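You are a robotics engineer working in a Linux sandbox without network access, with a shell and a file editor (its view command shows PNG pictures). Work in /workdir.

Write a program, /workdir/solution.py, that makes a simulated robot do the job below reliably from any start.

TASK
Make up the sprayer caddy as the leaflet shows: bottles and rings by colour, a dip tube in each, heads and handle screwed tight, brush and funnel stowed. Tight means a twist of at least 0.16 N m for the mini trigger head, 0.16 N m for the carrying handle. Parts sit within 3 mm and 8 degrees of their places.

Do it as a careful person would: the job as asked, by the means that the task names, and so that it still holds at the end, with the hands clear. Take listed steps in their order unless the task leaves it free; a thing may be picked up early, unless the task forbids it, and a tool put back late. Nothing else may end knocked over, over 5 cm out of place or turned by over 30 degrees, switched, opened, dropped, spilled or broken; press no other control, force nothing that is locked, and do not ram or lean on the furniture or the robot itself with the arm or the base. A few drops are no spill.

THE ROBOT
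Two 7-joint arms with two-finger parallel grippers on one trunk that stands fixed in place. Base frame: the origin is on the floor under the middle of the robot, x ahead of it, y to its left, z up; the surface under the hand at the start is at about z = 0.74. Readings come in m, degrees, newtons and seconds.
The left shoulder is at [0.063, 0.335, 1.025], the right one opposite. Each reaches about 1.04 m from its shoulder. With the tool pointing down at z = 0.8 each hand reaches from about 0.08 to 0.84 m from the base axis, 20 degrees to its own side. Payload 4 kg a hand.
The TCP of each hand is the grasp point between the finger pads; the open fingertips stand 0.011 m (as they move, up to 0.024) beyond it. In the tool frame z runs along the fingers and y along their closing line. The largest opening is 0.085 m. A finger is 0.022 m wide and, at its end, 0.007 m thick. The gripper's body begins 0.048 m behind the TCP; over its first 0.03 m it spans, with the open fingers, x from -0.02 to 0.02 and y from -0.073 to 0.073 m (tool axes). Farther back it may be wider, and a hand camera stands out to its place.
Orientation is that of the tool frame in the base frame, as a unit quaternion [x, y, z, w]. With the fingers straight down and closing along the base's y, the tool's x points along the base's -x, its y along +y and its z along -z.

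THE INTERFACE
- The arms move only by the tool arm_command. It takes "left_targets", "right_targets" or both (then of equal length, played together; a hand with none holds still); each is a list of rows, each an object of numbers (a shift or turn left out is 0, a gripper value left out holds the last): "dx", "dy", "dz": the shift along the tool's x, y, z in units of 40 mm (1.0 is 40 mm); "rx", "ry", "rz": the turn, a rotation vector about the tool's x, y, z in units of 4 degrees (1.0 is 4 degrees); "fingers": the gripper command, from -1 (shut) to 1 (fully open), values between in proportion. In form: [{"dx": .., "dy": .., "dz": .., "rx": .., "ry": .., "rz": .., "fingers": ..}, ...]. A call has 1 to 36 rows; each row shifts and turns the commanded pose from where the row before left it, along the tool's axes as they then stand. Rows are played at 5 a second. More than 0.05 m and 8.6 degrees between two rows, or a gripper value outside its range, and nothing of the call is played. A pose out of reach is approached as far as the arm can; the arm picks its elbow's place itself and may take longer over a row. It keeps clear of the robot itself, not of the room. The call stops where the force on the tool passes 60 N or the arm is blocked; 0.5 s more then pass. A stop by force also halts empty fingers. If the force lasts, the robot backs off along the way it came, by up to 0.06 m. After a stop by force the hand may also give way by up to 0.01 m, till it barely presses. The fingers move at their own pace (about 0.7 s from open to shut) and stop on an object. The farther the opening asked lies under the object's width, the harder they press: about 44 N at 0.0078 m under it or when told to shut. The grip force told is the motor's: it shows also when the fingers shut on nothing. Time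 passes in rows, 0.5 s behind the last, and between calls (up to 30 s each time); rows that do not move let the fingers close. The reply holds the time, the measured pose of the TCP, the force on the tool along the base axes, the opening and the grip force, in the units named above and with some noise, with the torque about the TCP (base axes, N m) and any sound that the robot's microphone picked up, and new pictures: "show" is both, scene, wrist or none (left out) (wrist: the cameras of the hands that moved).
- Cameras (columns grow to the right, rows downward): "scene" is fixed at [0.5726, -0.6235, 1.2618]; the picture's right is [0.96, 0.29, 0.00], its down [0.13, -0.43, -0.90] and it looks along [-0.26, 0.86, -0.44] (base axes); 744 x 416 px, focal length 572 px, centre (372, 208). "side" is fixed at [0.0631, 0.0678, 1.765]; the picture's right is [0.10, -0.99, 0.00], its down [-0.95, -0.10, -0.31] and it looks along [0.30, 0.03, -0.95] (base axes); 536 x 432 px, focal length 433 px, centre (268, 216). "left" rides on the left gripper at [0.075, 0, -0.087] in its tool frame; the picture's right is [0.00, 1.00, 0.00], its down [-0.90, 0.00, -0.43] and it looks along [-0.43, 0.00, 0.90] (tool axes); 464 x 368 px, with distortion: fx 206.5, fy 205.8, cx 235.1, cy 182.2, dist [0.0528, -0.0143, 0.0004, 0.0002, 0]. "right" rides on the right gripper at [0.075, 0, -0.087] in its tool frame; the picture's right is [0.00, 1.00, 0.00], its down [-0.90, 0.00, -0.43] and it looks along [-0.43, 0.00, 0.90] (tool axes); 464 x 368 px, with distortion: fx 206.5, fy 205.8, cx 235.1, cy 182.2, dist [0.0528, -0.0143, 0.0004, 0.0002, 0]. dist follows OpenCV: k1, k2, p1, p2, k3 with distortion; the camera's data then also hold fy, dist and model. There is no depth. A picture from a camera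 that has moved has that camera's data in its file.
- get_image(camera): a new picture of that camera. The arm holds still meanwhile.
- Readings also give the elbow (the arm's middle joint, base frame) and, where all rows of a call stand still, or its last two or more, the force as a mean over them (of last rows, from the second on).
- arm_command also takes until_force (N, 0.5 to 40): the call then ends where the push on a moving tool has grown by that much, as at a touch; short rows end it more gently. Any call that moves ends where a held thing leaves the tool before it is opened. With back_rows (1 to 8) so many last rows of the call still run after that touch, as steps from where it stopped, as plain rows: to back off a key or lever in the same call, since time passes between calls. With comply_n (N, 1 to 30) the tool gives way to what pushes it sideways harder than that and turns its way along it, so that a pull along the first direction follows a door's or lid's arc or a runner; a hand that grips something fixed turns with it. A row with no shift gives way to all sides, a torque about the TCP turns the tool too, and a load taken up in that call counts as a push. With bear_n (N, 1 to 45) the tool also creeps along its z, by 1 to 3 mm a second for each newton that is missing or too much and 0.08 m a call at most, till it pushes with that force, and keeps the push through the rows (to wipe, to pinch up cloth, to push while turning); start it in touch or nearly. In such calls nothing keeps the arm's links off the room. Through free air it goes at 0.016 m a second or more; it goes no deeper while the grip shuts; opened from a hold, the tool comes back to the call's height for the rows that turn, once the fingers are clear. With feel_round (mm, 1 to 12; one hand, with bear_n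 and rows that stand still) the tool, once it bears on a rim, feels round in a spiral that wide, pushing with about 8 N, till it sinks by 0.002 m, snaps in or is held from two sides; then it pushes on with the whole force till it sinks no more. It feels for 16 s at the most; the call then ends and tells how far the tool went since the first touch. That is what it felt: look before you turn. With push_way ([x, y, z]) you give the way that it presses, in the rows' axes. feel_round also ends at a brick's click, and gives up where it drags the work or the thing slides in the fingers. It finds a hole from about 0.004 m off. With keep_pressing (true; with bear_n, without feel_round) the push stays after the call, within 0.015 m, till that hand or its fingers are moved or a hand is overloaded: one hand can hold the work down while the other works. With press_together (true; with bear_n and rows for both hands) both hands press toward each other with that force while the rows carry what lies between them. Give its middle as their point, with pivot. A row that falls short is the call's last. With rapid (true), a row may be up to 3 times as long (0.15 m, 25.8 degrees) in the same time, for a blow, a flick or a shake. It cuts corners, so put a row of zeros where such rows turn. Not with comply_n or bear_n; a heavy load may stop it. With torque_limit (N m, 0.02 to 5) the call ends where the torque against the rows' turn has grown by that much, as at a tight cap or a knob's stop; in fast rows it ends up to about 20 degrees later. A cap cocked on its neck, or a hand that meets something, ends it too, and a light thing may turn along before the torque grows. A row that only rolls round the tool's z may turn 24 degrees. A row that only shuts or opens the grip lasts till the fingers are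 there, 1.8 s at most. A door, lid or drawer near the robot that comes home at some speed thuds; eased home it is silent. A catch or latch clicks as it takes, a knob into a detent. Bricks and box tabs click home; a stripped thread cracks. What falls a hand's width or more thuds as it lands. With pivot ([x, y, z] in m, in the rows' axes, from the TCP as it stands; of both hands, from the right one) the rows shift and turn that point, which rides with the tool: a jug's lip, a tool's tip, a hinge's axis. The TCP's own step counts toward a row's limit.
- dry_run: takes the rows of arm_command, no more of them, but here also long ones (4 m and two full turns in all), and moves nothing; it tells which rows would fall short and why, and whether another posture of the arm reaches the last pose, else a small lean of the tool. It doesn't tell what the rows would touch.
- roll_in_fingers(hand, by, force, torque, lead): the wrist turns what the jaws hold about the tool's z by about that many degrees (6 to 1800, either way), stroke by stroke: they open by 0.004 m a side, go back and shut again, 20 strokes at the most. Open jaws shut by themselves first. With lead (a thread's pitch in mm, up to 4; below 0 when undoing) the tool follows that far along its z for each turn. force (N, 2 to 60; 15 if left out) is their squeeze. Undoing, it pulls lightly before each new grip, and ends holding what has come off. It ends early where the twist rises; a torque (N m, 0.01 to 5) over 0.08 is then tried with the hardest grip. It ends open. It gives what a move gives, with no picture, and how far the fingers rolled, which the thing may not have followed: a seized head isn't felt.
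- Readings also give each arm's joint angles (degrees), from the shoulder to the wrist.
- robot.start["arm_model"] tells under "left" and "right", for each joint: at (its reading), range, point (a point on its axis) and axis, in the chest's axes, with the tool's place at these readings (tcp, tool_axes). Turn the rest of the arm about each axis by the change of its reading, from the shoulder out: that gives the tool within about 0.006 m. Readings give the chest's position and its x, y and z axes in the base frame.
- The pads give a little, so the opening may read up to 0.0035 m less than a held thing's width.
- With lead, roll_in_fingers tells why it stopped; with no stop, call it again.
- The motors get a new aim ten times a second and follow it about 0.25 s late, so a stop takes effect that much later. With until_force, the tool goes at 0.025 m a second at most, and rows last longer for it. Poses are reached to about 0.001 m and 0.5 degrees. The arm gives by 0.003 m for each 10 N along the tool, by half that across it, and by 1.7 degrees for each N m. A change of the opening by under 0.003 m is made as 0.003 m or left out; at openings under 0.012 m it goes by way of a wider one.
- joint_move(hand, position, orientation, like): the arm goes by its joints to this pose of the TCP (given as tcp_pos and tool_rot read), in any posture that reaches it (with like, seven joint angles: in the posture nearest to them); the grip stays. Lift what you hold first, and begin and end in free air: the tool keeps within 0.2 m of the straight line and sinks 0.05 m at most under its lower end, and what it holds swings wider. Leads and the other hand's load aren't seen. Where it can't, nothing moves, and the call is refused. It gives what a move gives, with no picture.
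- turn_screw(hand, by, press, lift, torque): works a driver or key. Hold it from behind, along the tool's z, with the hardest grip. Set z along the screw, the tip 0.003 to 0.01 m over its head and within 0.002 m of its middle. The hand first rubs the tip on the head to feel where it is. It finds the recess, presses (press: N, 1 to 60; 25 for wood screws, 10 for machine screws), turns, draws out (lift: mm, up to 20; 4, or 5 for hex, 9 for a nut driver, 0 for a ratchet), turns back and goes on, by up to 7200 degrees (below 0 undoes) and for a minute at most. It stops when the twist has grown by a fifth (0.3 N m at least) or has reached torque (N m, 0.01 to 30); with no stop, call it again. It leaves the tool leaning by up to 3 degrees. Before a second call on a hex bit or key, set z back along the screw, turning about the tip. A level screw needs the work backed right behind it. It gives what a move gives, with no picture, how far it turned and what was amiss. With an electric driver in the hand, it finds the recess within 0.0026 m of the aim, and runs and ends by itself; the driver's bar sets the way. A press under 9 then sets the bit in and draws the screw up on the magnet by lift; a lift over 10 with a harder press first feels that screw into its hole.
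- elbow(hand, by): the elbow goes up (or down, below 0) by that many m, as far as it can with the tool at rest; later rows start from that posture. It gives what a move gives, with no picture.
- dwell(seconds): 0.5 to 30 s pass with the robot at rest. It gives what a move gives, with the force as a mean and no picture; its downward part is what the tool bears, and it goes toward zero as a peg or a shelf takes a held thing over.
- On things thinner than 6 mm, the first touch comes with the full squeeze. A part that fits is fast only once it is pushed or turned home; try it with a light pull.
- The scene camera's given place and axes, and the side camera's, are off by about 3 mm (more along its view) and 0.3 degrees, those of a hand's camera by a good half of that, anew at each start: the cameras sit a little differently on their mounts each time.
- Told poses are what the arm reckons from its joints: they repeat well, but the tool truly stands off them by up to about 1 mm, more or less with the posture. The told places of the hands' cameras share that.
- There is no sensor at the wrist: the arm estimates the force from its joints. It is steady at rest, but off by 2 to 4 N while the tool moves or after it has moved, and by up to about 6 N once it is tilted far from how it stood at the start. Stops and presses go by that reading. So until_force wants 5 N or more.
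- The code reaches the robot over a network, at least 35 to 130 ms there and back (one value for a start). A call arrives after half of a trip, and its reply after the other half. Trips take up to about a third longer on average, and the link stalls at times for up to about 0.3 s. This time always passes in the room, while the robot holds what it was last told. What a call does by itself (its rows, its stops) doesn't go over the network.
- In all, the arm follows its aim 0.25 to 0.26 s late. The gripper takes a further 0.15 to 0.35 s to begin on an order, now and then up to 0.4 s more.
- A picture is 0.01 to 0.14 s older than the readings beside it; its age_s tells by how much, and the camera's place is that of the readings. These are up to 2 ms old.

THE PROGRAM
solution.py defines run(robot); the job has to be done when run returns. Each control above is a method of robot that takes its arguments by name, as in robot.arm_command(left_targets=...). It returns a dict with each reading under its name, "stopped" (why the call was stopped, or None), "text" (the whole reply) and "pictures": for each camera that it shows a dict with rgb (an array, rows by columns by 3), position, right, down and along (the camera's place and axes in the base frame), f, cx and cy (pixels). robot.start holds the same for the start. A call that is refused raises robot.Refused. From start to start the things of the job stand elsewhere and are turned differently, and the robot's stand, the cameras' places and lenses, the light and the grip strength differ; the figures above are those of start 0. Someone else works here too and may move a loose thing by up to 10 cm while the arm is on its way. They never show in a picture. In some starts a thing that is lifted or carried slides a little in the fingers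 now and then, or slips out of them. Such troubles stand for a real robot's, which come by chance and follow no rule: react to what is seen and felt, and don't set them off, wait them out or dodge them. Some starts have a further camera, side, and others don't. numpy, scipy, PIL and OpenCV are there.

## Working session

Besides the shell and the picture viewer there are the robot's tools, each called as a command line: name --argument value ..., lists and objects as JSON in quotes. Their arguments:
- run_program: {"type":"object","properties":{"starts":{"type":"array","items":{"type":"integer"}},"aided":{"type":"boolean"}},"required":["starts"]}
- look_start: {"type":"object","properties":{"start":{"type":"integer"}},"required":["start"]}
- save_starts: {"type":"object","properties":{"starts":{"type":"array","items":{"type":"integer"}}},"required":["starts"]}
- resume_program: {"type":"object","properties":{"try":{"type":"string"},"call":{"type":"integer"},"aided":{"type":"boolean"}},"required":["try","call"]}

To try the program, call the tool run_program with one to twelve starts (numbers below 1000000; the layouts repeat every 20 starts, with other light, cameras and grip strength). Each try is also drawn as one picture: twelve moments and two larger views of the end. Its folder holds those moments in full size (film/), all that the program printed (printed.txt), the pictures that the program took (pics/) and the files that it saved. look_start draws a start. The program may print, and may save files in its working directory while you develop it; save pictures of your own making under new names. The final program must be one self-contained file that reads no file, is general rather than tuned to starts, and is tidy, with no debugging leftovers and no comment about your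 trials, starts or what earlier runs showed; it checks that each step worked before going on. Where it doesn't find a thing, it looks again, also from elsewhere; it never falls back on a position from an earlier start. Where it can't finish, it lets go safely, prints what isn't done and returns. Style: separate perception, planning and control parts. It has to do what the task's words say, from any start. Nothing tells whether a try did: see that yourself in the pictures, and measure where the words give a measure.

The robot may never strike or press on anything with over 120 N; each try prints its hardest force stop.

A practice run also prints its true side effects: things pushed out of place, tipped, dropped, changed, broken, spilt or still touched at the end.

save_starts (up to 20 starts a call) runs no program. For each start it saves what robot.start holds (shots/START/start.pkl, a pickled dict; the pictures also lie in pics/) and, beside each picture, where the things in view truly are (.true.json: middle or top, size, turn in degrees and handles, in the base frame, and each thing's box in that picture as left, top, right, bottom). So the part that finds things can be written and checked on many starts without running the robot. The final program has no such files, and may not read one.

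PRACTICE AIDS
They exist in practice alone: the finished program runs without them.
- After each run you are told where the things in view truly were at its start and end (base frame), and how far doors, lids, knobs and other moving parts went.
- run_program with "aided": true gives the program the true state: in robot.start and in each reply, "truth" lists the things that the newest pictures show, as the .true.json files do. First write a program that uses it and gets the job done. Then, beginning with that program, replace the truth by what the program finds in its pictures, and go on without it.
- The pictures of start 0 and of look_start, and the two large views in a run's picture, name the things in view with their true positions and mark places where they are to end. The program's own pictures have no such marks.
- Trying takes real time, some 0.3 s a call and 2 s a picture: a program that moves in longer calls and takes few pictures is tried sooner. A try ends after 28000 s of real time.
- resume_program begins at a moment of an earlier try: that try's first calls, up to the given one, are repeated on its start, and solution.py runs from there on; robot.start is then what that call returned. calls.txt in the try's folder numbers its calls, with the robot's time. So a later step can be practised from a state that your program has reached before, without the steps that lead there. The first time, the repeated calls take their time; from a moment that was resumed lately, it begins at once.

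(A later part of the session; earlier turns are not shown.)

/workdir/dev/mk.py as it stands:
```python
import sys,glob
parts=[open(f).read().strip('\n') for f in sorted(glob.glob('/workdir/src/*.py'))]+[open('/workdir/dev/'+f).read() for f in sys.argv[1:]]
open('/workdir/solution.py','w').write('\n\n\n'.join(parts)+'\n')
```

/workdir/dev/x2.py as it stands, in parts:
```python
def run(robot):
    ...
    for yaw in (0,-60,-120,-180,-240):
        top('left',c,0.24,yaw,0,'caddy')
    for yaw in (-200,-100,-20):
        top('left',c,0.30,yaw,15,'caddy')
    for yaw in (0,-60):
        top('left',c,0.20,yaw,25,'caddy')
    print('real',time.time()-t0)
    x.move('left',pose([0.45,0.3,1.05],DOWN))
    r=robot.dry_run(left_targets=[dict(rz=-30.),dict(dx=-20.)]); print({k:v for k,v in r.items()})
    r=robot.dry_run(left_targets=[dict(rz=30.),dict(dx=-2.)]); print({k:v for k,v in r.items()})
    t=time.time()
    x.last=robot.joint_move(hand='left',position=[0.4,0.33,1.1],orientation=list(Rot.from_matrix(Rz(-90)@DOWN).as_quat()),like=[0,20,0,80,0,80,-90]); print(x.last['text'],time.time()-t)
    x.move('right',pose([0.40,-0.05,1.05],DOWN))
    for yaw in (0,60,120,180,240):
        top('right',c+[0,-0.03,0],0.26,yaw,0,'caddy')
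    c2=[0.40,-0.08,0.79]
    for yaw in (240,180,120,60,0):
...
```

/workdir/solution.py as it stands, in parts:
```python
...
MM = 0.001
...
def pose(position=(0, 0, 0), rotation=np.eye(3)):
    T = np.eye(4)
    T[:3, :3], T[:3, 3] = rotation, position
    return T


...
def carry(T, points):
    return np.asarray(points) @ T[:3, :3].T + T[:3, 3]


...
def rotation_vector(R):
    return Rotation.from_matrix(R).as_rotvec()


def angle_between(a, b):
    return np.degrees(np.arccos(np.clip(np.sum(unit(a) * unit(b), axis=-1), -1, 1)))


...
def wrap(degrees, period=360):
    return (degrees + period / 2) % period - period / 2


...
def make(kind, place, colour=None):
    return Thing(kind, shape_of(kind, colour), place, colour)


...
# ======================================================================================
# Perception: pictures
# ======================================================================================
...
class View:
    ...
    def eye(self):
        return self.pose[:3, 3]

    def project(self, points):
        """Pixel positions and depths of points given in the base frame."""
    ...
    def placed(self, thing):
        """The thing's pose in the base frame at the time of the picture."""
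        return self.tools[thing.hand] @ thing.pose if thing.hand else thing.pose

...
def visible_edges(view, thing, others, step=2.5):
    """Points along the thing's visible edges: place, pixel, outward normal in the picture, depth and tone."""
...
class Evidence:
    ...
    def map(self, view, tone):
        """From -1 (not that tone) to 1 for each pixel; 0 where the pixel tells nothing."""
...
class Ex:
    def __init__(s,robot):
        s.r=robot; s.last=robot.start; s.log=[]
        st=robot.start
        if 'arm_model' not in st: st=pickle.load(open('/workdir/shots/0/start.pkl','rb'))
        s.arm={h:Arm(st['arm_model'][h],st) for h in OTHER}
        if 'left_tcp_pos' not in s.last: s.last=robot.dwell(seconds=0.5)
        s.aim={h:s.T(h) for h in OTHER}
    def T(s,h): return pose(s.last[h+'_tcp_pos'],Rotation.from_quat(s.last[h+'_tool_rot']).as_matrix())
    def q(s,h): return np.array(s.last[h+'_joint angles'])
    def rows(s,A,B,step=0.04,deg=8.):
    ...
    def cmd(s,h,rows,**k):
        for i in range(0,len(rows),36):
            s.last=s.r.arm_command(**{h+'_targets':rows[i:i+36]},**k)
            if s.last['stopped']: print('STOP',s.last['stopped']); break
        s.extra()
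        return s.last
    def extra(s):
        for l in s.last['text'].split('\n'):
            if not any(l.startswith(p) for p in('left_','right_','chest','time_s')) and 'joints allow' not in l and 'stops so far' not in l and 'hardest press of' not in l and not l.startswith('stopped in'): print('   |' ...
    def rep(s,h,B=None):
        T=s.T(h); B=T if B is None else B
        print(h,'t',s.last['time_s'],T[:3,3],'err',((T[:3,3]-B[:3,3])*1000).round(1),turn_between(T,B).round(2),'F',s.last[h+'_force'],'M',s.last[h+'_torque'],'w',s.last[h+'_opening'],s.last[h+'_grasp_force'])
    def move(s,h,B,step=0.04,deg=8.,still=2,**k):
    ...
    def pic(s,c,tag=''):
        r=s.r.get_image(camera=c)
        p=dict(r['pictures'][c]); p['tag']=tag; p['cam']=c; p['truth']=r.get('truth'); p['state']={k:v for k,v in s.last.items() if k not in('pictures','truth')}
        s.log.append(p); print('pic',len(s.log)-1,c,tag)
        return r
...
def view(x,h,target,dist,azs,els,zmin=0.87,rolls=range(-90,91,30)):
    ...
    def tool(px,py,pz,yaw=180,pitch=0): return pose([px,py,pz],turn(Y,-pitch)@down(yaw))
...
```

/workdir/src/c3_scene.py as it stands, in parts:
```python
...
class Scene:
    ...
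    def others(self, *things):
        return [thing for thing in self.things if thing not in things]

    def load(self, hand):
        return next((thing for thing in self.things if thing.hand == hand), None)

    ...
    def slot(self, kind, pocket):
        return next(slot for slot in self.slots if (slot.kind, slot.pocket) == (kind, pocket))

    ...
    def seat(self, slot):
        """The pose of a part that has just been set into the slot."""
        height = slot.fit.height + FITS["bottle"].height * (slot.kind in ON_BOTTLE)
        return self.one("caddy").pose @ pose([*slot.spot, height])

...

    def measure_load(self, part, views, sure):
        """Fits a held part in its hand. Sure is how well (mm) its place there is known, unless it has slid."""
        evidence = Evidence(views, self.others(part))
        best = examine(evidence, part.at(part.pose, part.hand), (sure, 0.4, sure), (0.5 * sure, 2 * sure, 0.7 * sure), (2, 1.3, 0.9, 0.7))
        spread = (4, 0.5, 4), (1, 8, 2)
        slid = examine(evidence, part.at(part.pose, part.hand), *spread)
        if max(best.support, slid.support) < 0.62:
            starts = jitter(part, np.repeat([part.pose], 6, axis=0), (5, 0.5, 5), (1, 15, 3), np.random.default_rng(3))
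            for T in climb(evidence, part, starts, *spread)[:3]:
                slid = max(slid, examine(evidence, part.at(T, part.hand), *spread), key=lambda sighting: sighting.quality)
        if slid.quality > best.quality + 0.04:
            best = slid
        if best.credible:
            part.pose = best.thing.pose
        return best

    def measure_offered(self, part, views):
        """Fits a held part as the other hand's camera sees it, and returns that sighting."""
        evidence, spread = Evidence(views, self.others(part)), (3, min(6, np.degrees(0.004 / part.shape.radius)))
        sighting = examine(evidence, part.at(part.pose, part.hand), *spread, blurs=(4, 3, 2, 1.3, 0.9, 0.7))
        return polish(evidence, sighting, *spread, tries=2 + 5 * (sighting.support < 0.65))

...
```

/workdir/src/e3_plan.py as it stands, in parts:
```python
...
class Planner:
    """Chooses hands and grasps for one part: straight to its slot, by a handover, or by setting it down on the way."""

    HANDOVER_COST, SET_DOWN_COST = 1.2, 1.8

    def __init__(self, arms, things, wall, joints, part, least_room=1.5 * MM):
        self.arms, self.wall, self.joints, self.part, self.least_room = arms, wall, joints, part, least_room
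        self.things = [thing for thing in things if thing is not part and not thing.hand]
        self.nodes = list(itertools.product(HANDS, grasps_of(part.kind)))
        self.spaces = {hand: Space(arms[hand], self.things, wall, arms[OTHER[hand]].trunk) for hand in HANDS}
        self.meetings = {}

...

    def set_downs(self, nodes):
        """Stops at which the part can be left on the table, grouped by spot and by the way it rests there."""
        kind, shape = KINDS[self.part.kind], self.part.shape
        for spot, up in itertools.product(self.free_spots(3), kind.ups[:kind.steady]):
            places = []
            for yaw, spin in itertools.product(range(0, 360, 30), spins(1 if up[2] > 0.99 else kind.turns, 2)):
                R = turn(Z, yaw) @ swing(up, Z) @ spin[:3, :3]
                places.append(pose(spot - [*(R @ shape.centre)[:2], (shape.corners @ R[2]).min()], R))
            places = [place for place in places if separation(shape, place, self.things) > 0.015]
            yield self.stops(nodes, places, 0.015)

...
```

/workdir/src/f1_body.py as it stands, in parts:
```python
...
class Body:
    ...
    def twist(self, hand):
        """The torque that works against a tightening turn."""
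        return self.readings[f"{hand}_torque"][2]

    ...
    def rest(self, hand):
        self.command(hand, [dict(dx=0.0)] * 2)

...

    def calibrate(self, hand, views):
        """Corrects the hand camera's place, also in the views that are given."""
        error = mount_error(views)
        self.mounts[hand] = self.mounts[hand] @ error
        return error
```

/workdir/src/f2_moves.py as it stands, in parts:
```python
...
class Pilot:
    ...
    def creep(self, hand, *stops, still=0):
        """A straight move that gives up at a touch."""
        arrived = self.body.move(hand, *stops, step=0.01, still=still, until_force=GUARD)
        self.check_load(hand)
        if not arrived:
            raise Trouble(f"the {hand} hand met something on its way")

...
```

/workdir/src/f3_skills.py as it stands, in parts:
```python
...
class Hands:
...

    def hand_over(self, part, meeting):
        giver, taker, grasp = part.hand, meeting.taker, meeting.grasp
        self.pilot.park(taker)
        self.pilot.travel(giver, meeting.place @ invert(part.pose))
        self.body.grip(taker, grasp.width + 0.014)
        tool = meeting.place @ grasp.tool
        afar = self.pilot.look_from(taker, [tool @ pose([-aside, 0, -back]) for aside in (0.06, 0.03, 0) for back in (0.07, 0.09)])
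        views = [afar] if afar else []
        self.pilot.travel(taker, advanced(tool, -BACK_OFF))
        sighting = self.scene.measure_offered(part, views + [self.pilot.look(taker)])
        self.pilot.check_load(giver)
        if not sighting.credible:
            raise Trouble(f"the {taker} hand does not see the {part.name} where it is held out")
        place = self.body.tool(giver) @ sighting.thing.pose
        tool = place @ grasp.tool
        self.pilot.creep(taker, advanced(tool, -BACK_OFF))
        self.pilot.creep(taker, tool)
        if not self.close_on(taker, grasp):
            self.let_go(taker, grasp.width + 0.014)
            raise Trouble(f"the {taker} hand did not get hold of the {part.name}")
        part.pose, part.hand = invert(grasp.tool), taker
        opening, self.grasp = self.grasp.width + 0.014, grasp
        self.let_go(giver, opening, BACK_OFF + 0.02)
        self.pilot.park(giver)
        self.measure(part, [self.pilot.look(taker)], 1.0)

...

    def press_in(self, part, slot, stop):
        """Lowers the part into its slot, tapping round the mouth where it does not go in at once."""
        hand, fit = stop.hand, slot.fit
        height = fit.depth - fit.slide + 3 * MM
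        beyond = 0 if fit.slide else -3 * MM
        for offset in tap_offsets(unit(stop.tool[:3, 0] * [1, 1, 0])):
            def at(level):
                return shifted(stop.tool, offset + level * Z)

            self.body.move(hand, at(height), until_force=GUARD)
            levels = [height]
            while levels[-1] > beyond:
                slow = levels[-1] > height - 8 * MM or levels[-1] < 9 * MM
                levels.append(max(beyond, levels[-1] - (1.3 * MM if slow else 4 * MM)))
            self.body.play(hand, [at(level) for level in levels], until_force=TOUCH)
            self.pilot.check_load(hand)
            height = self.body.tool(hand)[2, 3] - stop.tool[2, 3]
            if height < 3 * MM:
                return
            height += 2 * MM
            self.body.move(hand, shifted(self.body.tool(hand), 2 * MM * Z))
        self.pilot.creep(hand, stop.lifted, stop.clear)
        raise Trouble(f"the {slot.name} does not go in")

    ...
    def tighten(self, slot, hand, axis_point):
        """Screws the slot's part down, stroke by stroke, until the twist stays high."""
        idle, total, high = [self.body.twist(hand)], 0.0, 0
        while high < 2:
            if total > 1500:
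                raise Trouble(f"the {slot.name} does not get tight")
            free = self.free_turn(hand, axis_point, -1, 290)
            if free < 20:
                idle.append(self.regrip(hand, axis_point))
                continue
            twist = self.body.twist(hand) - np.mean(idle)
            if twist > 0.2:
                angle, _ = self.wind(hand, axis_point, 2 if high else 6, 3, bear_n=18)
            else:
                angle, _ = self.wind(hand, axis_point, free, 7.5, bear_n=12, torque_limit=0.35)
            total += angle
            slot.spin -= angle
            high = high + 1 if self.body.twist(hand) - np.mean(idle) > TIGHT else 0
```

```bash
cd /workdir; cat > dev/h.py <<'E'
# ---- development harness ----
import sys,time,pickle,os,traceback,builtins,resource
np.set_printoptions(precision=4,suppress=True,linewidth=200,legacy='1.25')
exec(open('/workdir/dev/cfg.py').read())
D=dict(calls=0,pics=0,t=0,job=None,truth=[],n=0); LOG=open('log.txt','w',buffering=1); VIEWS=open('views.pkl','wb'); T0=time.time()
def log(*a): builtins.print(f"{D['t']:.0f}s c{D['calls']} u{time.process_time():.0f}",*a,file=LOG)
SHORT=[]
def print(*a): log('PRINT',*a); SHORT.append(f"{D['t']:.0f}s "+' '.join(map(str,a)))
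class Proxy:
    def __init__(s,r): s.r=r; s.start=r.start; s.Refused=r.Refused
    def __getattr__(s,n):
        def f(**k):
            try: r=getattr(s.r,n)(**k)
            except s.Refused as e: log('REFUSED',n,str(e)[:200]); raise
            finally: D['calls']+=1
            D['t']=r.get('time_s',D['t'])
            if r.get('truth'): t=r['truth']; D['truth']=t['things'] if isinstance(t,dict) else t
            if n=='get_image': D['pics']+=1
            else:
                h=k.get('hand') or ('left' if 'left_targets' in k else 'right'); rows=k.get(h+'_targets',[])
                extra=[l[:160] for l in r['text'].split('\n') if not l.startswith(('left_','right_','chest','time_s')) and not any(w in l for w in('joints allow','stops so far','hardest press of'))]
                log('   .',n[:5],h[0],len(rows),{a:b for a,b in k.items() if a in('until_force','bear_n','torque_limit')} or '',np.array(r[h+'_tcp_pos']),'F',r[h+'_force'],'Mz',r[h+'_torque'][2],'w',r[h+'_opening'],r[h+'_grasp_force'],'q',np.round(r[h+'_joint angles']).astype(int),*extra)
            return r
        return f
def dump_things(): return [(t.kind,t.pose.copy(),t.colour,t.hand) for t in D['job'].scene.things]
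def picture(tag,view,things,others):
    os.makedirs('ov',exist_ok=True); t=things[0]; c=carry(view.placed(t),t.shape.centre); u,d=view.project(c); r=max(28,min(200,1.5*t.shape.radius*view.focal[0]/max(d,.03))); k=300/(2*r)
    im=cv2.warpAffine(view.rgb,np.array([[k,0,150-k*u[0]],[0,k,150-k*u[1]]]),(300,300),flags=cv2.INTER_CUBIC)
    for t in things:
        for p in visible_edges(view,t,others,step=max(1.5,5/k))[1]: cv2.circle(im,tuple(np.round(((p-u)*k+150)*16).astype(int)),12,(255,0,255),-1,cv2.LINE_AA,4)
    D['n']+=1; cv2.putText(im,f"{D['n']} {tag}",(3,14),0,.45,(255,255,0),1); cv2.imwrite(f"ov/{D['n']:03d}.jpg",im[...,::-1]); return f"ov{D['n']}"
def wrap_method(cls,name,after=None,before=None):
    f=getattr(cls,name)
    def g(self,*a,**k):
        b=before(self,*a,**k) if before else None
        r=f(self,*a,**k)
        if after: after(self,r,b,*a,**k)
        return r
    setattr(cls,name,g)
def dp(A,B): return f"d{((B[:3,3]-A[:3,3])*1000).round(1)} r{np.degrees(rotation_vector(B[:3,:3]@A[:3,:3].T)).round(1)}"
def terr(thing,P):
    c=carry(P,thing.shape.centre); k=[t for t in D['truth'] if thing.kind in t['name'] and (not thing.colour or thing.colour in t['name'])]
    k=min(k,key=lambda t:np.linalg.norm(np.array(t['centre'])-c),default=None)
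    return '' if k is None or np.linalg.norm(k['centre']-c)>.05 else f"truth-est {((k['centre']-c)*1000).round(1)} tilt {k.get('tilt')}"
def sg(s): return f"m{s.match:.2f} s{s.support:.2f}"
def _view(self,r,b,camera,pic):
    r.index=D['pics']; pickle.dump((r.index,camera,{k:v for k,v in pic.items() if k!='rgb'},cv2.imencode('.png',r.rgb)[1],self.mounts.get(camera,np.eye(4)),r.tools,r.openings,r.table_colour,dump_things() if D['job'] else []),VIEWS); VIEWS.flush()
wrap_method(Body,'view',_view)
wrap_method(Body,'calibrate',lambda s,r,b,h,v:log('calib',h,(r[:3,3]*1000).round(2)))
_search=search
def search(views,known,kind,*a,**k):
    r=_search(views,known,kind,*a,**k); v=min(views,key=lambda v:np.linalg.norm(v.project(r.thing.centre)[0]-[232,150])+1e3*(v.hand is None))
    log('search',r.thing.name,sg(r),r.credible,r.thing.centre,f'tilt {angle_between(r.thing.pose[:3,2],Z):.0f}',terr(r.thing,r.thing.pose),picture('find '+sg(r),v,[r.thing],known)); return r
_examine=examine
def examine(*a,**k): D['last']=r=_examine(*a,**k); return r
_polish=polish
def polish(*a,**k): D['last']=r=_polish(*a,**k); return r
wrap_method(Scene,'recheck',lambda s,r,b,t,v:log(' recheck',t.name,r,sg(D['last']),dp(b,t.pose),terr(t,t.pose),f'v{v[-1].index}',picture('re '+sg(D['last']),v[-1],[t],s.things) if (not r or t is D.get('target')) else ''),lambda s,t,v:t.pose.copy())
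wrap_method(Scene,'measure_load',lambda s,r,b,t,v,sure:log(' load',t.name,sg(r),dp(b,r.thing.pose),(t.pose[:3,3]*1000).round(1),terr(t,v[-1].placed(t)),f'v{v[-1].index}',picture('load '+sg(r),v[-1],[r.thing],s.others(t))),lambda s,t,v,sure:t.pose.copy())
wrap_method(Scene,'measure_offered',lambda s,r,b,t,v:log(' offered',t.name,sg(r),dp(t.pose,r.thing.pose),f'v{v[-1].index}',picture('offer '+sg(r),v[-1],[r.thing],s.others(t))))
wrap_method(Scene,'aim',lambda s,r,b,slot,v:log(' aim',r[:3,3],dp(s.seat(slot),r),v and picture('aim',v[-1],[x.part for x in s.slots[::-1] if x.pocket==slot.pocket and x.part and slot.kind in ON_BOTTLE] or [s.one('caddy')],s.things)))
def sd(st): return f"{st.hand} tilt {angle_between(st.tool[:3,2],-Z):.0f} w{st.grasp.width/MM:.0f} at {st.tool[:3,3]} cost {st.cost:.2f} open {st.opening:.3f} rise {st.rise:.3f}"
wrap_method(Hands,'take',None,lambda s,p,st,lr:(D.update(target=p),log('TAKE',p.name,sd(st),lr)))
wrap_method(Hands,'hand_over',None,lambda s,p,m:log('HANDOVER',p.name,m.taker,m.place[:3,3],f'{m.cost:.2f}'))
wrap_method(Hands,'set_down',None,lambda s,p,st:log('SETDOWN',p.name,sd(st)))
wrap_method(Hands,'fit',lambda s,r,b,p,slot,st:(log('DONE',slot.name),checkpoint()),lambda s,p,slot,st:log('FIT',slot.name,sd(st)))
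wrap_method(Hands,'press_in',lambda s,r,b,p,slot,st:log(' in:',slot.kind,'calls',D['calls']-b,dp(st.tool,s.body.tool(st.hand)),'seat',st.place[:3,3]),lambda *a:D['calls'])
wrap_method(Hands,'tighten',lambda s,r,b,slot,*a:log(' tight',slot.kind,f'turned {b-slot.spin:.0f} spin {wrap(slot.spin):.0f}'),lambda s,slot,*a:slot.spin)
wrap_method(Hands,'wind',lambda s,r,b,h,*a,**k:log(f'  wind {r[0]:.1f} {r[1]} twist {s.body.twist(h)}'))
wrap_method(Job,'hunt',lambda s,r,b,*a:log('HUNT',*a,r))
def checkpoint():
    j=D['job']; sc=j.scene; os.makedirs('cp',exist_ok=True)
    pickle.dump(dict(things=dump_things(),slots=[(sc.things.index(x.part) if x.part else None,x.spin,x.done) for x in sc.slots],wall=sc.wall,mounts=j.body.mounts,colours=j.body.table_colours,start={k:v for k,v in D['start'].items() if k not in('pictures','truth')},calls=D['calls']),open(f"cp/{D['calls']}.pkl",'wb')); log('CHECKPOINT',D['calls'])
wrap_method(Job,'survey',lambda s,r,b:(log('SURVEYED wall',s.scene.wall,len(s.scene.things)),checkpoint()))
def run(robot):
    cv2.setNumThreads(1); p=Proxy(robot); D['start']=robot.start; cp=None
    if RESUME:
        cp=pickle.load(open(f'/workdir/runs/{RESUME[0]}/cp/{RESUME[1]}.pkl','rb')); D['start']=p.start=cp['start']; D['calls']=cp['calls']
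    try:
        D['job']=j=Job(p)
        if cp:
            j.body.rest('left'); sc=j.scene; sc.wall=cp['wall']; sc.things=[make(k,P,c) for k,P,c,h in cp['things']]; j.body.mounts=cp['mounts']; j.body.table_colours=cp['colours']; j.survey=lambda:None
            for x,(i,spin,done) in zip(sc.slots,cp['slots']): x.part=None if i is None else sc.things[i]; x.spin=spin; x.done=done
        for x in j.scene.slots:
            if not ONLY(x): x.failures=99
        if 'setup' in globals(): setup(j)
        j.run()
    except Exception: log(traceback.format_exc()); SHORT.append(traceback.format_exc()[-900:])
    builtins.print('\n'.join(SHORT[-14:]),f"\nsim {D['t']:.0f} cpu {time.process_time():.0f} real {time.time()-T0:.0f} calls {D['calls']} mem {resource.getrusage(0).ru_maxrss//1024}")
E
cat > dev/cfg.py <<'E'
RESUME=None
ONLY=lambda x: x.pocket in('green',None)
E
cat > dev/lg.sh <<'E'
#!/bin/bash
# lg.sh RUN [pattern]: the log without the single calls
grep -v '    \. ' /workdir/runs/$1*/log.txt | grep -E "${2:-.}" | cut -c1-${3:-190}
E
cat > dev/ov.py <<'E'
import sys,glob,cv2,numpy as np
# ov.py RUN numbers... [RUN numbers...] -> v/m.png
ims=[]
for a in sys.argv[1:]:
    if '_' in a: d=sorted(glob.glob(f'/workdir/runs/{a}'))[0]; continue
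    lo,hi=(a.split('-')*2)[:2] if '-' not in a else a.split('-')
    ims+=[cv2.imread(f) for n in range(int(lo),int(hi)+1) for f in glob.glob(f'{d}/ov/{n:03d}.jpg')]
n=min(6,len(ims)); ims+=[ims[0]*0]*(-len(ims)%n)
im=np.vstack([np.hstack(ims[i:i+n]) for i in range(0,len(ims),n)])
if len(ims)>12: im=cv2.resize(im,None,fx=.8,fy=.8,interpolation=cv2.INTER_AREA)
cv2.imwrite('/workdir/v/m.png',im)
E
chmod +x dev/lg.sh; python3 dev/mk.py h.py; python3 -m pyflakes solution.py 2>&1 | head; python3 -c "import ast;ast.parse(open('solution.py').read())"; df -h /workdir | tail -1
```

```text
python3.13: No module named pyflakes
/dev/vda        252G  2.3G   79G   3% /
```

run_program --starts '[2]' --aided true

```text
start 2: the program ran to its end; ended at 277 s after 154 calls; force stops 0; side effects: none; picture: runs/019_start2/film.png
truly, at the start (base frame, m): sprayer caddy middle [0.566, 0.142, 0.765], turned -79.0 degrees; blue square bottle middle [0.4, 0.456, 0.79], turned 164.0 degrees; blue neck ring middle [0.391, 0.126, 0.744], turned -143.0 degrees; dip tube middle [0.631, -0.158, 0.799], turned 88.0 degrees; red square bottle middle [0.41, 0.189, 0.79], turned 13.0 degrees; red neck ring middle [0.368, 0.352, 0.744], turned 9.0 degrees; dip tube middle [0.595, -0.156, 0.799], turned 88.0 degrees; yellow square bottle middle [0.507, 0.294, 0.79], turned -71.0 degrees; yellow neck ring middle [0.34, 0.062, 0.744], turned -150.0 degrees; dip tube middle [0.559, -0.155, 0.799], turned 88.0 degrees; green square bottle middle [0.491, 0.405, 0.79], turned 136.0 degrees; green neck ring middle [0.34, 0.19, 0.744], turned -21.0 degrees; dip tube middle [0.523, -0.154, 0.799], turned 88.0 degrees; neck brush middle [0.483, -0.153, 0.798], turned 88.0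 degrees; mini funnel middle [0.395, -0.143, 0.772], turned -2.0 degrees; mini trigger head middle [0.62, -0.037, 0.761], turned -113.0 degrees
truly, at the end (base frame, m): sprayer caddy middle [0.566, 0.142, 0.765], turned -79.0 degrees; blue square bottle middle [0.4, 0.456, 0.79], turned 164.0 degrees; blue neck ring middle [0.391, 0.126, 0.744], turned -143.0 degrees; dip tube middle [0.631, -0.158, 0.799], turned 88.0 degrees; red square bottle middle [0.41, 0.189, 0.79], turned 13.0 degrees; red neck ring middle [0.368, 0.352, 0.744], turned 9.0 degrees; dip tube middle [0.595, -0.156, 0.799], turned 88.0 degrees; yellow square bottle middle [0.507, 0.294, 0.79], turned -71.0 degrees; yellow neck ring middle [0.34, 0.062, 0.744], turned -150.0 degrees; dip tube middle [0.559, -0.155, 0.799], turned 88.0 degrees; green square bottle middle [0.527, 0.084, 0.796], turned 101.0 degrees; green neck ring middle [0.528, 0.084, 0.828], turned -37.0 degrees; dip tube middle [0.527, 0.084, 0.812], turned 56.0 degrees; neck brush middle [0.483, -0.153, 0.798], turned 88.0 degrees; mini funnel middle [0.395, -0.143, 0.772], turned -2.0 degrees; mini trigger head middle [0.62, -0.037, 0.761], turned -113.0 degrees
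        ~~~~~~~~~~~~~~^^^^^^^^^^^^^^^^^^^^^^^^^^^^^^^^^^^^^^^^^^^^^^^^^^^^^^^^^^^^^^^^^^^^^^^^^^^^^^^^^^^^^^^^^^^^^^
  File "solution.py", line 1967, in play
    return self.command(hand, rows + [dict(dx=0.0)] * still, **options)
           ~~~~~~~~~~~~^^^^^^^^^^^^^^^^^^^^^^^^^^^^^^^^^^^^^^^^^^^^^^^^
  File "solution.py", line 1955, in command
    self.readings = self.robot.arm_command(**{f"{hand}_targets": rows[first:first + 36]}, **options)
                    ~~~~~~~~~~~~~~~~~~~~~~^^^^^^^^^^^^^^^^^^^^^^^^^^^^^^^^^^^^^^^^^^^^^^^^^^^^^^^^^^
  File "solution.py", line 2523, in f
    try: r=getattr(s.r,n)(**k)
           ~~~~~~~~~~~~~~^^^^^
           ~~~~~~~~~~~~^^
Refused: row 1 steps farther than a row can; nothing moved
 
sim 276 cpu 36 real 355 calls 154 mem 165
```

```bash
cd /workdir; dev/lg.sh 019 | head -120; tail -42 runs/019*/log.txt | head -12 | cut -c1-220
```

```text
42s c28 u1 calib left [ 1.05 -0.94 -2.03]
42s c28 u1 calib right [2.29 0.61 2.8 ]
42s c28 u2 search caddy m0.61 s0.74 True [0.5649 0.1412 0.764 ] tilt 0 truth-est [1.1 0.8 1. ] tilt 0 ov1
42s c28 u3 search leaflet m0.68 s0.48 True [0.8351 0.1506 0.8707] tilt 0  ov2
42s c28 u4 search rack m0.46 s0.74 True [ 0.5312 -0.1551  0.7871] tilt 0  ov3
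42s c28 u5 search board m0.21 s0.68 True [ 0.4923 -0.0256  0.7499] tilt 0  ov4
42s c28 u6 search green bottle m0.44 s0.56 True [0.4909 0.4043 0.7897] tilt 0 truth-est [0.1 0.7 0.3] tilt 0 ov5
42s c28 u8 search yellow bottle m0.47 s0.59 True [0.5065 0.2934 0.7906] tilt 0 truth-est [ 0.5  0.6 -0.6] tilt 0 ov6
42s c28 u10 search red bottle m0.32 s0.56 True [0.4091 0.1886 0.7898] tilt 0 truth-est [0.9 0.4 0.2] tilt 0 ov7
42s c28 u11 search blue bottle m0.51 s0.59 True [0.3992 0.4567 0.79  ] tilt 0 truth-est [ 0.8 -0.7  0. ] tilt 0 ov8
42s c28 u11 search green ring m0.77 s0.87 True [0.3383 0.1896 0.7449] tilt 0 truth-est [ 1.7  0.4 -0.9] tilt 0 ov9
42s c28 u12 search yellow ring m0.72 s0.83 True [0.3384 0.0612 0.7445] tilt 0 truth-est [ 1.6  0.8 -0.5] tilt 0 ov10
42s c28 u12 search red ring m0.72 s0.88 True [0.3668 0.351  0.7446] tilt 0 truth-est [ 1.2  1.  -0.6] tilt 0 ov11
42s c28 u12 search blue ring m0.73 s0.85 True [0.3903 0.1249 0.7439] tilt 0 truth-est [0.7 1.1 0.1] tilt 0 ov12
42s c28 u14 search handle m0.61 s0.78 True [0.648  0.3812 0.7566] tilt 92  ov13
64s c37 u16 search funnel m0.44 s0.71 True [ 0.3965 -0.143   0.7715] tilt 1 truth-est [-1.5 -0.   0.5] tilt 0 ov14
64s c37 u19 search head m0.26 s0.71 True [ 0.4639 -0.036   0.7735] tilt 0  ov15
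64s c37 u21 search head m0.16 s0.71 True [ 0.5259 -0.034   0.773 ] tilt 0  ov16
64s c37 u24 search head m0.18 s0.70 True [ 0.4021 -0.038   0.7736] tilt 1  ov17
64s c37 u27 search head m-0.17 s0.50 False [ 0.6185 -0.0376  0.766 ] tilt 129 truth-est [ 1.5  0.6 -5. ] tilt 90 ov18
64s c37 u27 SURVEYED wall 0.5340000000000001 23
64s c37 u27 CHECKPOINT 37
64s c37 u28 TAKE green bottle left tilt 0 w42 at [0.4909 0.4043 0.8104] cost 0.03 open 0.056 rise 0.016 0.0015
88s c42 u28  recheck green bottle True m-0.23 s0.76 d[-0.3 -0.3  0. ] r[ 0.   0.  -0.4] truth-est [ 0.4  1.  -0.5] tilt 0 v12 ov19
93s c45 u28  recheck green bottle True m0.04 s0.64 d[-0.2 -0.2  0. ] r[-0.  -0.  -0.2] truth-est [ 0.6  1.2 -0.5] tilt 0 v13 ov20
102s c51 u28  load green bottle m0.15 s0.66 d[ 0.  -0.1  0.5] r[ 0.1 -0.1  0.4] [-0.2 -0.1 71.5] truth-est [ 1.2  0.6 -0. ] tilt 1 v14 ov21
102s c51 u28 FIT bottle at the green pocket left tilt 1 w42 at [0.5255 0.0819 0.8175] cost 0.00 open 0.056 rise 0.035
107s c55 u28  recheck caddy True m0.11 s0.90 d[0.2 0.4 0. ] r[ 0.   0.  -0.1] truth-est [0.9 0.4 0. ] tilt 0 v15 
107s c55 u28  recheck head True m-0.10 s0.76 d[-1.1  1.5 -2.4] r[ 5.2 -1.4 -1.8]  v15 
107s c55 u28  aim [0.5254 0.0831 0.746 ] d[0. 0. 0.] r[0. 0. 0.] ov22
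114s c59 u29  recheck caddy True m0.40 s0.92 d[ 0.1 -0.1  0. ] r[-0.  -0.  -0.1] truth-est [0.8 0.5 0. ] tilt 0 v16 
114s c59 u29  load green bottle m0.16 s0.72 d[-0.3  0.3  0.5] r[ 0.1 -0.   0.3] [-0.5  0.2 72. ] truth-est [0.9 0.7 0.9] tilt 0 v16 ov23
114s c59 u29  aim [0.5254 0.0831 0.746 ] d[0. 0. 0.] r[0. 0. 0.] ov24
120s c61 u29  in: bottle calls 2 d[ 0.1 -0.3 -0.9] r[-0.   0.1  0.2] seat [0.5254 0.0831 0.746 ]
124s c63 u29 DONE bottle at the green pocket
124s c63 u29 CHECKPOINT 63
124s c63 u30 TAKE green ring right tilt 0 w33 at [0.3383 0.1896 0.7653] cost 0.14 open 0.047 rise 0.016 0.0015
135s c68 u30  recheck red bottle True m0.17 s0.77 d[2.3 1.2 0. ] r[ 0.   0.  -0.8] truth-est [-1.4 -0.8 -0.5] tilt 0 v17 
135s c68 u30  recheck green ring True m0.71 s0.92 d[1.8 0.7 0. ] r[-0.   0.  -0.8] truth-est [-0.1 -0.3 -0.5] tilt 0 v17 ov25
142s c71 u30  recheck red bottle True m0.30 s0.61 d[-0.2 -0.6  0. ] r[-0. -0. -0.] truth-est [-1.3 -0.2 -0.5] tilt 0 v18 
142s c71 u30  recheck green ring True m0.82 s0.93 d[-0.  -0.1  0. ] r[ 0.  -0.   2.5] truth-est [-0.1 -0.2 -0.5] tilt 0 v18 ov26
150s c77 u30  load green ring m0.35 s0.82 d[-0.5  0.1  1. ] r[-0.1 -0.4 -0. ] [-0.5  0.1 26.3] truth-est [0.3 0.4 1.5] tilt 1 v19 ov27
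150s c77 u30 FIT ring at the green pocket right tilt 0 w33 at [0.5259 0.0833 0.8503] cost 0.00 open 0.047 rise 0.029
154s c81 u30  recheck caddy True m0.01 s0.85 d[1.4 0.2 0. ] r[-0.  -0.   0.3] truth-est [-0.6  0.2  0. ] tilt 0 v20 
154s c81 u30  recheck head True m-0.28 s0.71 d[ 2.2 -1.6 -0.7] r[-0.7 -1.  -0.1]  v20 
154s c81 u30  aim [0.5278 0.0832 0.824 ] d[0.7 0.1 0. ] r[0. 0. 0.] ov28
158s c85 u30  recheck caddy True m0.47 s0.86 d[0.1 0.1 0. ] r[ 0.  0. -0.] truth-est [-0.7  0.2  0. ] tilt 0 v21 
158s c85 u31  load green ring m0.27 s0.79 d[-0.7  0.1  1. ] r[ 0.  -1.3 -0. ] [-1.2  0.2 27.3] truth-est [0.5 0.1 2.2] tilt 1 v21 ov29
158s c85 u31  aim [0.5276 0.0832 0.824 ] d[ 0.5 -0.   0. ] r[0. 0. 0.] ov30
171s c93 u31  in: ring calls 8 d[-0.4  0.3 -1.3] r[-0.3  0.2 -0.1] seat [0.5276 0.0832 0.824 ]
174s c95 u31 DONE ring at the green pocket
174s c95 u31 CHECKPOINT 95
174s c95 u32 TAKE tube right tilt 12 w12 at [ 0.5241 -0.1548  0.8638] cost 0.32 open 0.026 rise 0.096 0.0015
181s c99 u32  recheck rack True m0.34 s0.93 d[0.5 0.3 0. ] r[0.  0.  0.1]  v22 
181s c99 u32  recheck tube True m-0.19 s0.64 d[0.2 0.4 0. ] r[ 0.   0.  -0.5] truth-est [-0.9  0.4  0. ] tilt 0 v22 ov31
181s c99 u32  recheck tube True m-0.50 s0.00 d[0. 0. 0.] r[0. 0. 0.] truth-est [0.1 1.1 0. ] tilt 0 v22 
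181s c99 u32  recheck brush True m0.01 s0.65 d[0.9 0.3 0. ] r[0.  0.  0.6] truth-est [-1.4  0.1  0. ] tilt 0 v22 
183s c102 u33  recheck rack True m0.54 s0.93 d[-0.1  0.   0. ] r[-0.  -0.  -0.1]  v23 
183s c102 u33  recheck tube True m-0.09 s0.67 d[-0.1  0.   0. ] r[ 0.  -0.   0.8] truth-est [-0.7  0.4  0. ] tilt 0 v23 ov32
183s c102 u33  recheck tube True m-0.33 s0.79 d[0.4 0.6 0. ] r[0.  0.  0.5] truth-est [-0.3  0.5  0. ] tilt 0 v23 
183s c102 u33  recheck brush True m0.08 s0.71 d[-0.2 -0.   0. ] r[-0.   0.   1.7] truth-est [-1.3  0.1  0. ] tilt 0 v23 
195s c108 u33  load tube m-0.46 s0.67 d[-0.8  0.5  0.4] r[-0.3 -0.1  0.1] [ 22.8   0.5 112.3] truth-est [-0.1 -0.1  0.4] tilt 0 v24 ov33
195s c108 u33 FIT tube at the green pocket right tilt 12 w12 at [0.5279 0.0826 0.8772] cost 0.19 open 0.026 rise 0.091
200s c111 u33  recheck caddy True m0.17 s0.71 d[-0.5 -0.1  0. ] r[-0.  0.  0.] truth-est [-0.1  0.2  0. ] tilt 0 v25 
200s c111 u33  recheck head True m-0.27 s0.64 d[2.3 5.  2.7] r[ 8.  -2.1 -4.1]  v25 
200s c111 u33  aim [0.5273 0.0829 0.7626] d[ 0.6 -0.2  0. ] r[0. 0. 0.] ov34
204s c115 u33  recheck caddy True m0.56 s0.77 d[-0.1 -0.2  0. ] r[ 0. -0. -0.] truth-est [-0.   0.5  0. ] tilt 0 v26 
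204s c115 u33  load tube m-0.13 s0.67 d[0.1 0.1 0.4] r[ 0.1  0.3 -0.1] [ 23.    0.5 112.7] truth-est [-0.2  0.1  0.3] tilt 1 v26 ov35
204s c115 u33  aim [0.5272 0.0829 0.7626] d[0.6 0.  0. ] r[0. 0. 0.] ov36
213s c117 u33  in: tube calls 2 d[-0.5  0.9 -0.4] r[-0.4 -0.2  0.2] seat [0.5272 0.0829 0.7626]
217s c119 u33 DONE tube at the green pocket
217s c119 u33 CHECKPOINT 119
217s c119 u34 TAKE head right tilt 5 w18 at [ 0.4623 -0.0306  0.801 ] cost 0.10 open 0.032 rise 0.024 0.0015
223s c123 u34  recheck board True m0.13 s0.75 d[2.7 1.3 0. ] r[-0.   0.   0.1]  v27 
223s c123 u34  recheck head True m0.12 s0.83 d[ 2.2  0.1 -2.7] r[-6.7 -2.3  2.4]  v27 ov37
223s c123 u34  recheck head True m-0.24 s0.76 d[1.4 1.7 0. ] r[ 0.  -0.   1.1]  v27 
223s c123 u34  recheck head True m0.03 s0.69 d[ 0.9 -4.5 -5.7] r[-9.7 -5.1  4.7]  v27 
229s c126 u34  recheck board True m0.35 s0.80 d[-0.3  0.   0. ] r[ 0.  -0.  -0.1]  v28 
229s c126 u34  recheck head True m-0.02 s0.72 d[-2.7  2.2  5.9] r[ 2.1  4.8 -0.4]  v28 ov38
229s c126 u34  recheck head True m-0.19 s0.70 d[-1.1 -0.3  0. ] r[ 0.   0.  -0.1]  v28 
229s c126 u35  recheck head True m-0.04 s0.68 d[-3.4  0.9  3. ] r[ 1.4  7.2 -1.3]  v28 
232s c129 u35  recheck board True m0.41 s0.82 d[-0.  0.  0.] r[ 0. -0.  0.]  v29 
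232s c129 u35  recheck head True m0.00 s0.70 d[-0.   0.1  0. ] r[ 0. -0.  0.]  v29 ov39
232s c129 u35  recheck head True m-0.19 s0.70 d[0.  0.1 0. ] r[0. 0. 0.]  v29 
232s c129 u35  recheck head True m-0.03 s0.69 d[ 0.1 -0.2  0. ] r[-0.  -0.   0.1]  v29 
241s c135 u35  load head m-0.22 s0.83 d[-0.4  0.4 -0.2] r[-0.1  1.6  0.1] [-0.6  0.4 52.6]  v30 ov40
241s c135 u35 FIT head at the green pocket right tilt 2 w18 at [0.5245 0.0827 0.8946] cost 0.00 open 0.032 rise 0.025
249s c139 u36  recheck caddy True m0.37 s0.69 d[-0.6  1.4  0. ] r[-0. -0.  0.] truth-est [ 0.5 -0.9  0. ] tilt 0 v31 
249s c139 u36  recheck head True m-0.21 s0.71 d[0.4 7.4 2.8] r[15.  -1.7 -1.5]  v31 
249s c139 u36  aim [0.5266 0.0843 0.842 ] d[0.6 0.1 0. ] r[0. 0. 0.] ov41
253s c143 u36  recheck caddy True m0.39 s0.71 d[-0.1 -0.   0. ] r[0. 0. 0.] truth-est [ 0.6 -0.9  0. ] tilt 0 v32 
253s c143 u36  load head m-0.13 s0.74 d[0.  0.4 0.4] r[-0.2  0.6 -0. ] [-0.6  0.7 53. ]  v32 ov42
253s c143 u36  aim [0.5266 0.0843 0.842 ] d[0.7 0.  0. ] r[0. 0. 0.] ov43
262s c148 u36  in: head calls 5 d[-0.9  0.8  0.9] r[ 0.2  0.1 -0.1] seat [0.5266 0.0843 0.842 ]
272s c150 u36   wind 289.7 True twist -0.08
273s c151 u36   wind 29.8 True twist -0.07
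276s c153 u36 REFUSED arm_command row 1 steps farther than a row can; nothing moved
276s c154 u36 Traceback (most recent call last):
  File "solution.py", line 2597, in run
    j.run()
    ~~~~~^^
  File "solution.py", line 2499, in run
    self.fill(kind)
    ~~~~~~~~~^^^^^^
  File "solution.py", line 2482, in fill
    self.carry_on(slot, part)
    ~~~~~~~~~~~~~^^^^^^^^^^^^
  File "solution.py", line 2462, in carry_on
    return self.hands.fit(part, slot, step) if step.in_slot else self.hands.set_down(part, step)
           ~~~~~~~~~~~~~~^^^^^^^^^^^^^^^^^^
  File "solution.py", line 2546, in g
    r=f(self,*a,**k)
  File "solution.py", line 2307, in fit
    self.tighten(slot, hand, stop.place[:3, 3])
    ~~~~~~~~~~~~^^^^^^^^^^^^^^^^^^^^^^^^^^^^^^^
  File "solution.py", line 2546, in g
    r=f(self,*a,**k)
  File "solution.py", line 2354, in tighten
    idle.append(self.regrip(hand, axis_point))
                ~~~~~~~~~~~^^^^^^^^^^^^^^^^^^
276s c154 u36 Traceback (most recent call last):
  File "solution.py", line 2597, in run
    j.run()
    ~~~~~^^
  File "solution.py", line 2499, in run
    self.fill(kind)
    ~~~~~~~~~^^^^^^
  File "solution.py", line 2482, in fill
    self.carry_on(slot, part)
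    ~~~~~~~~~~~~~^^^^^^^^^^^^
  File "solution.py", line 2462, in carry_on
    return self.hands.fit(part, slot, step) if step.in_slot else self.hands.set_down(part, step)
```

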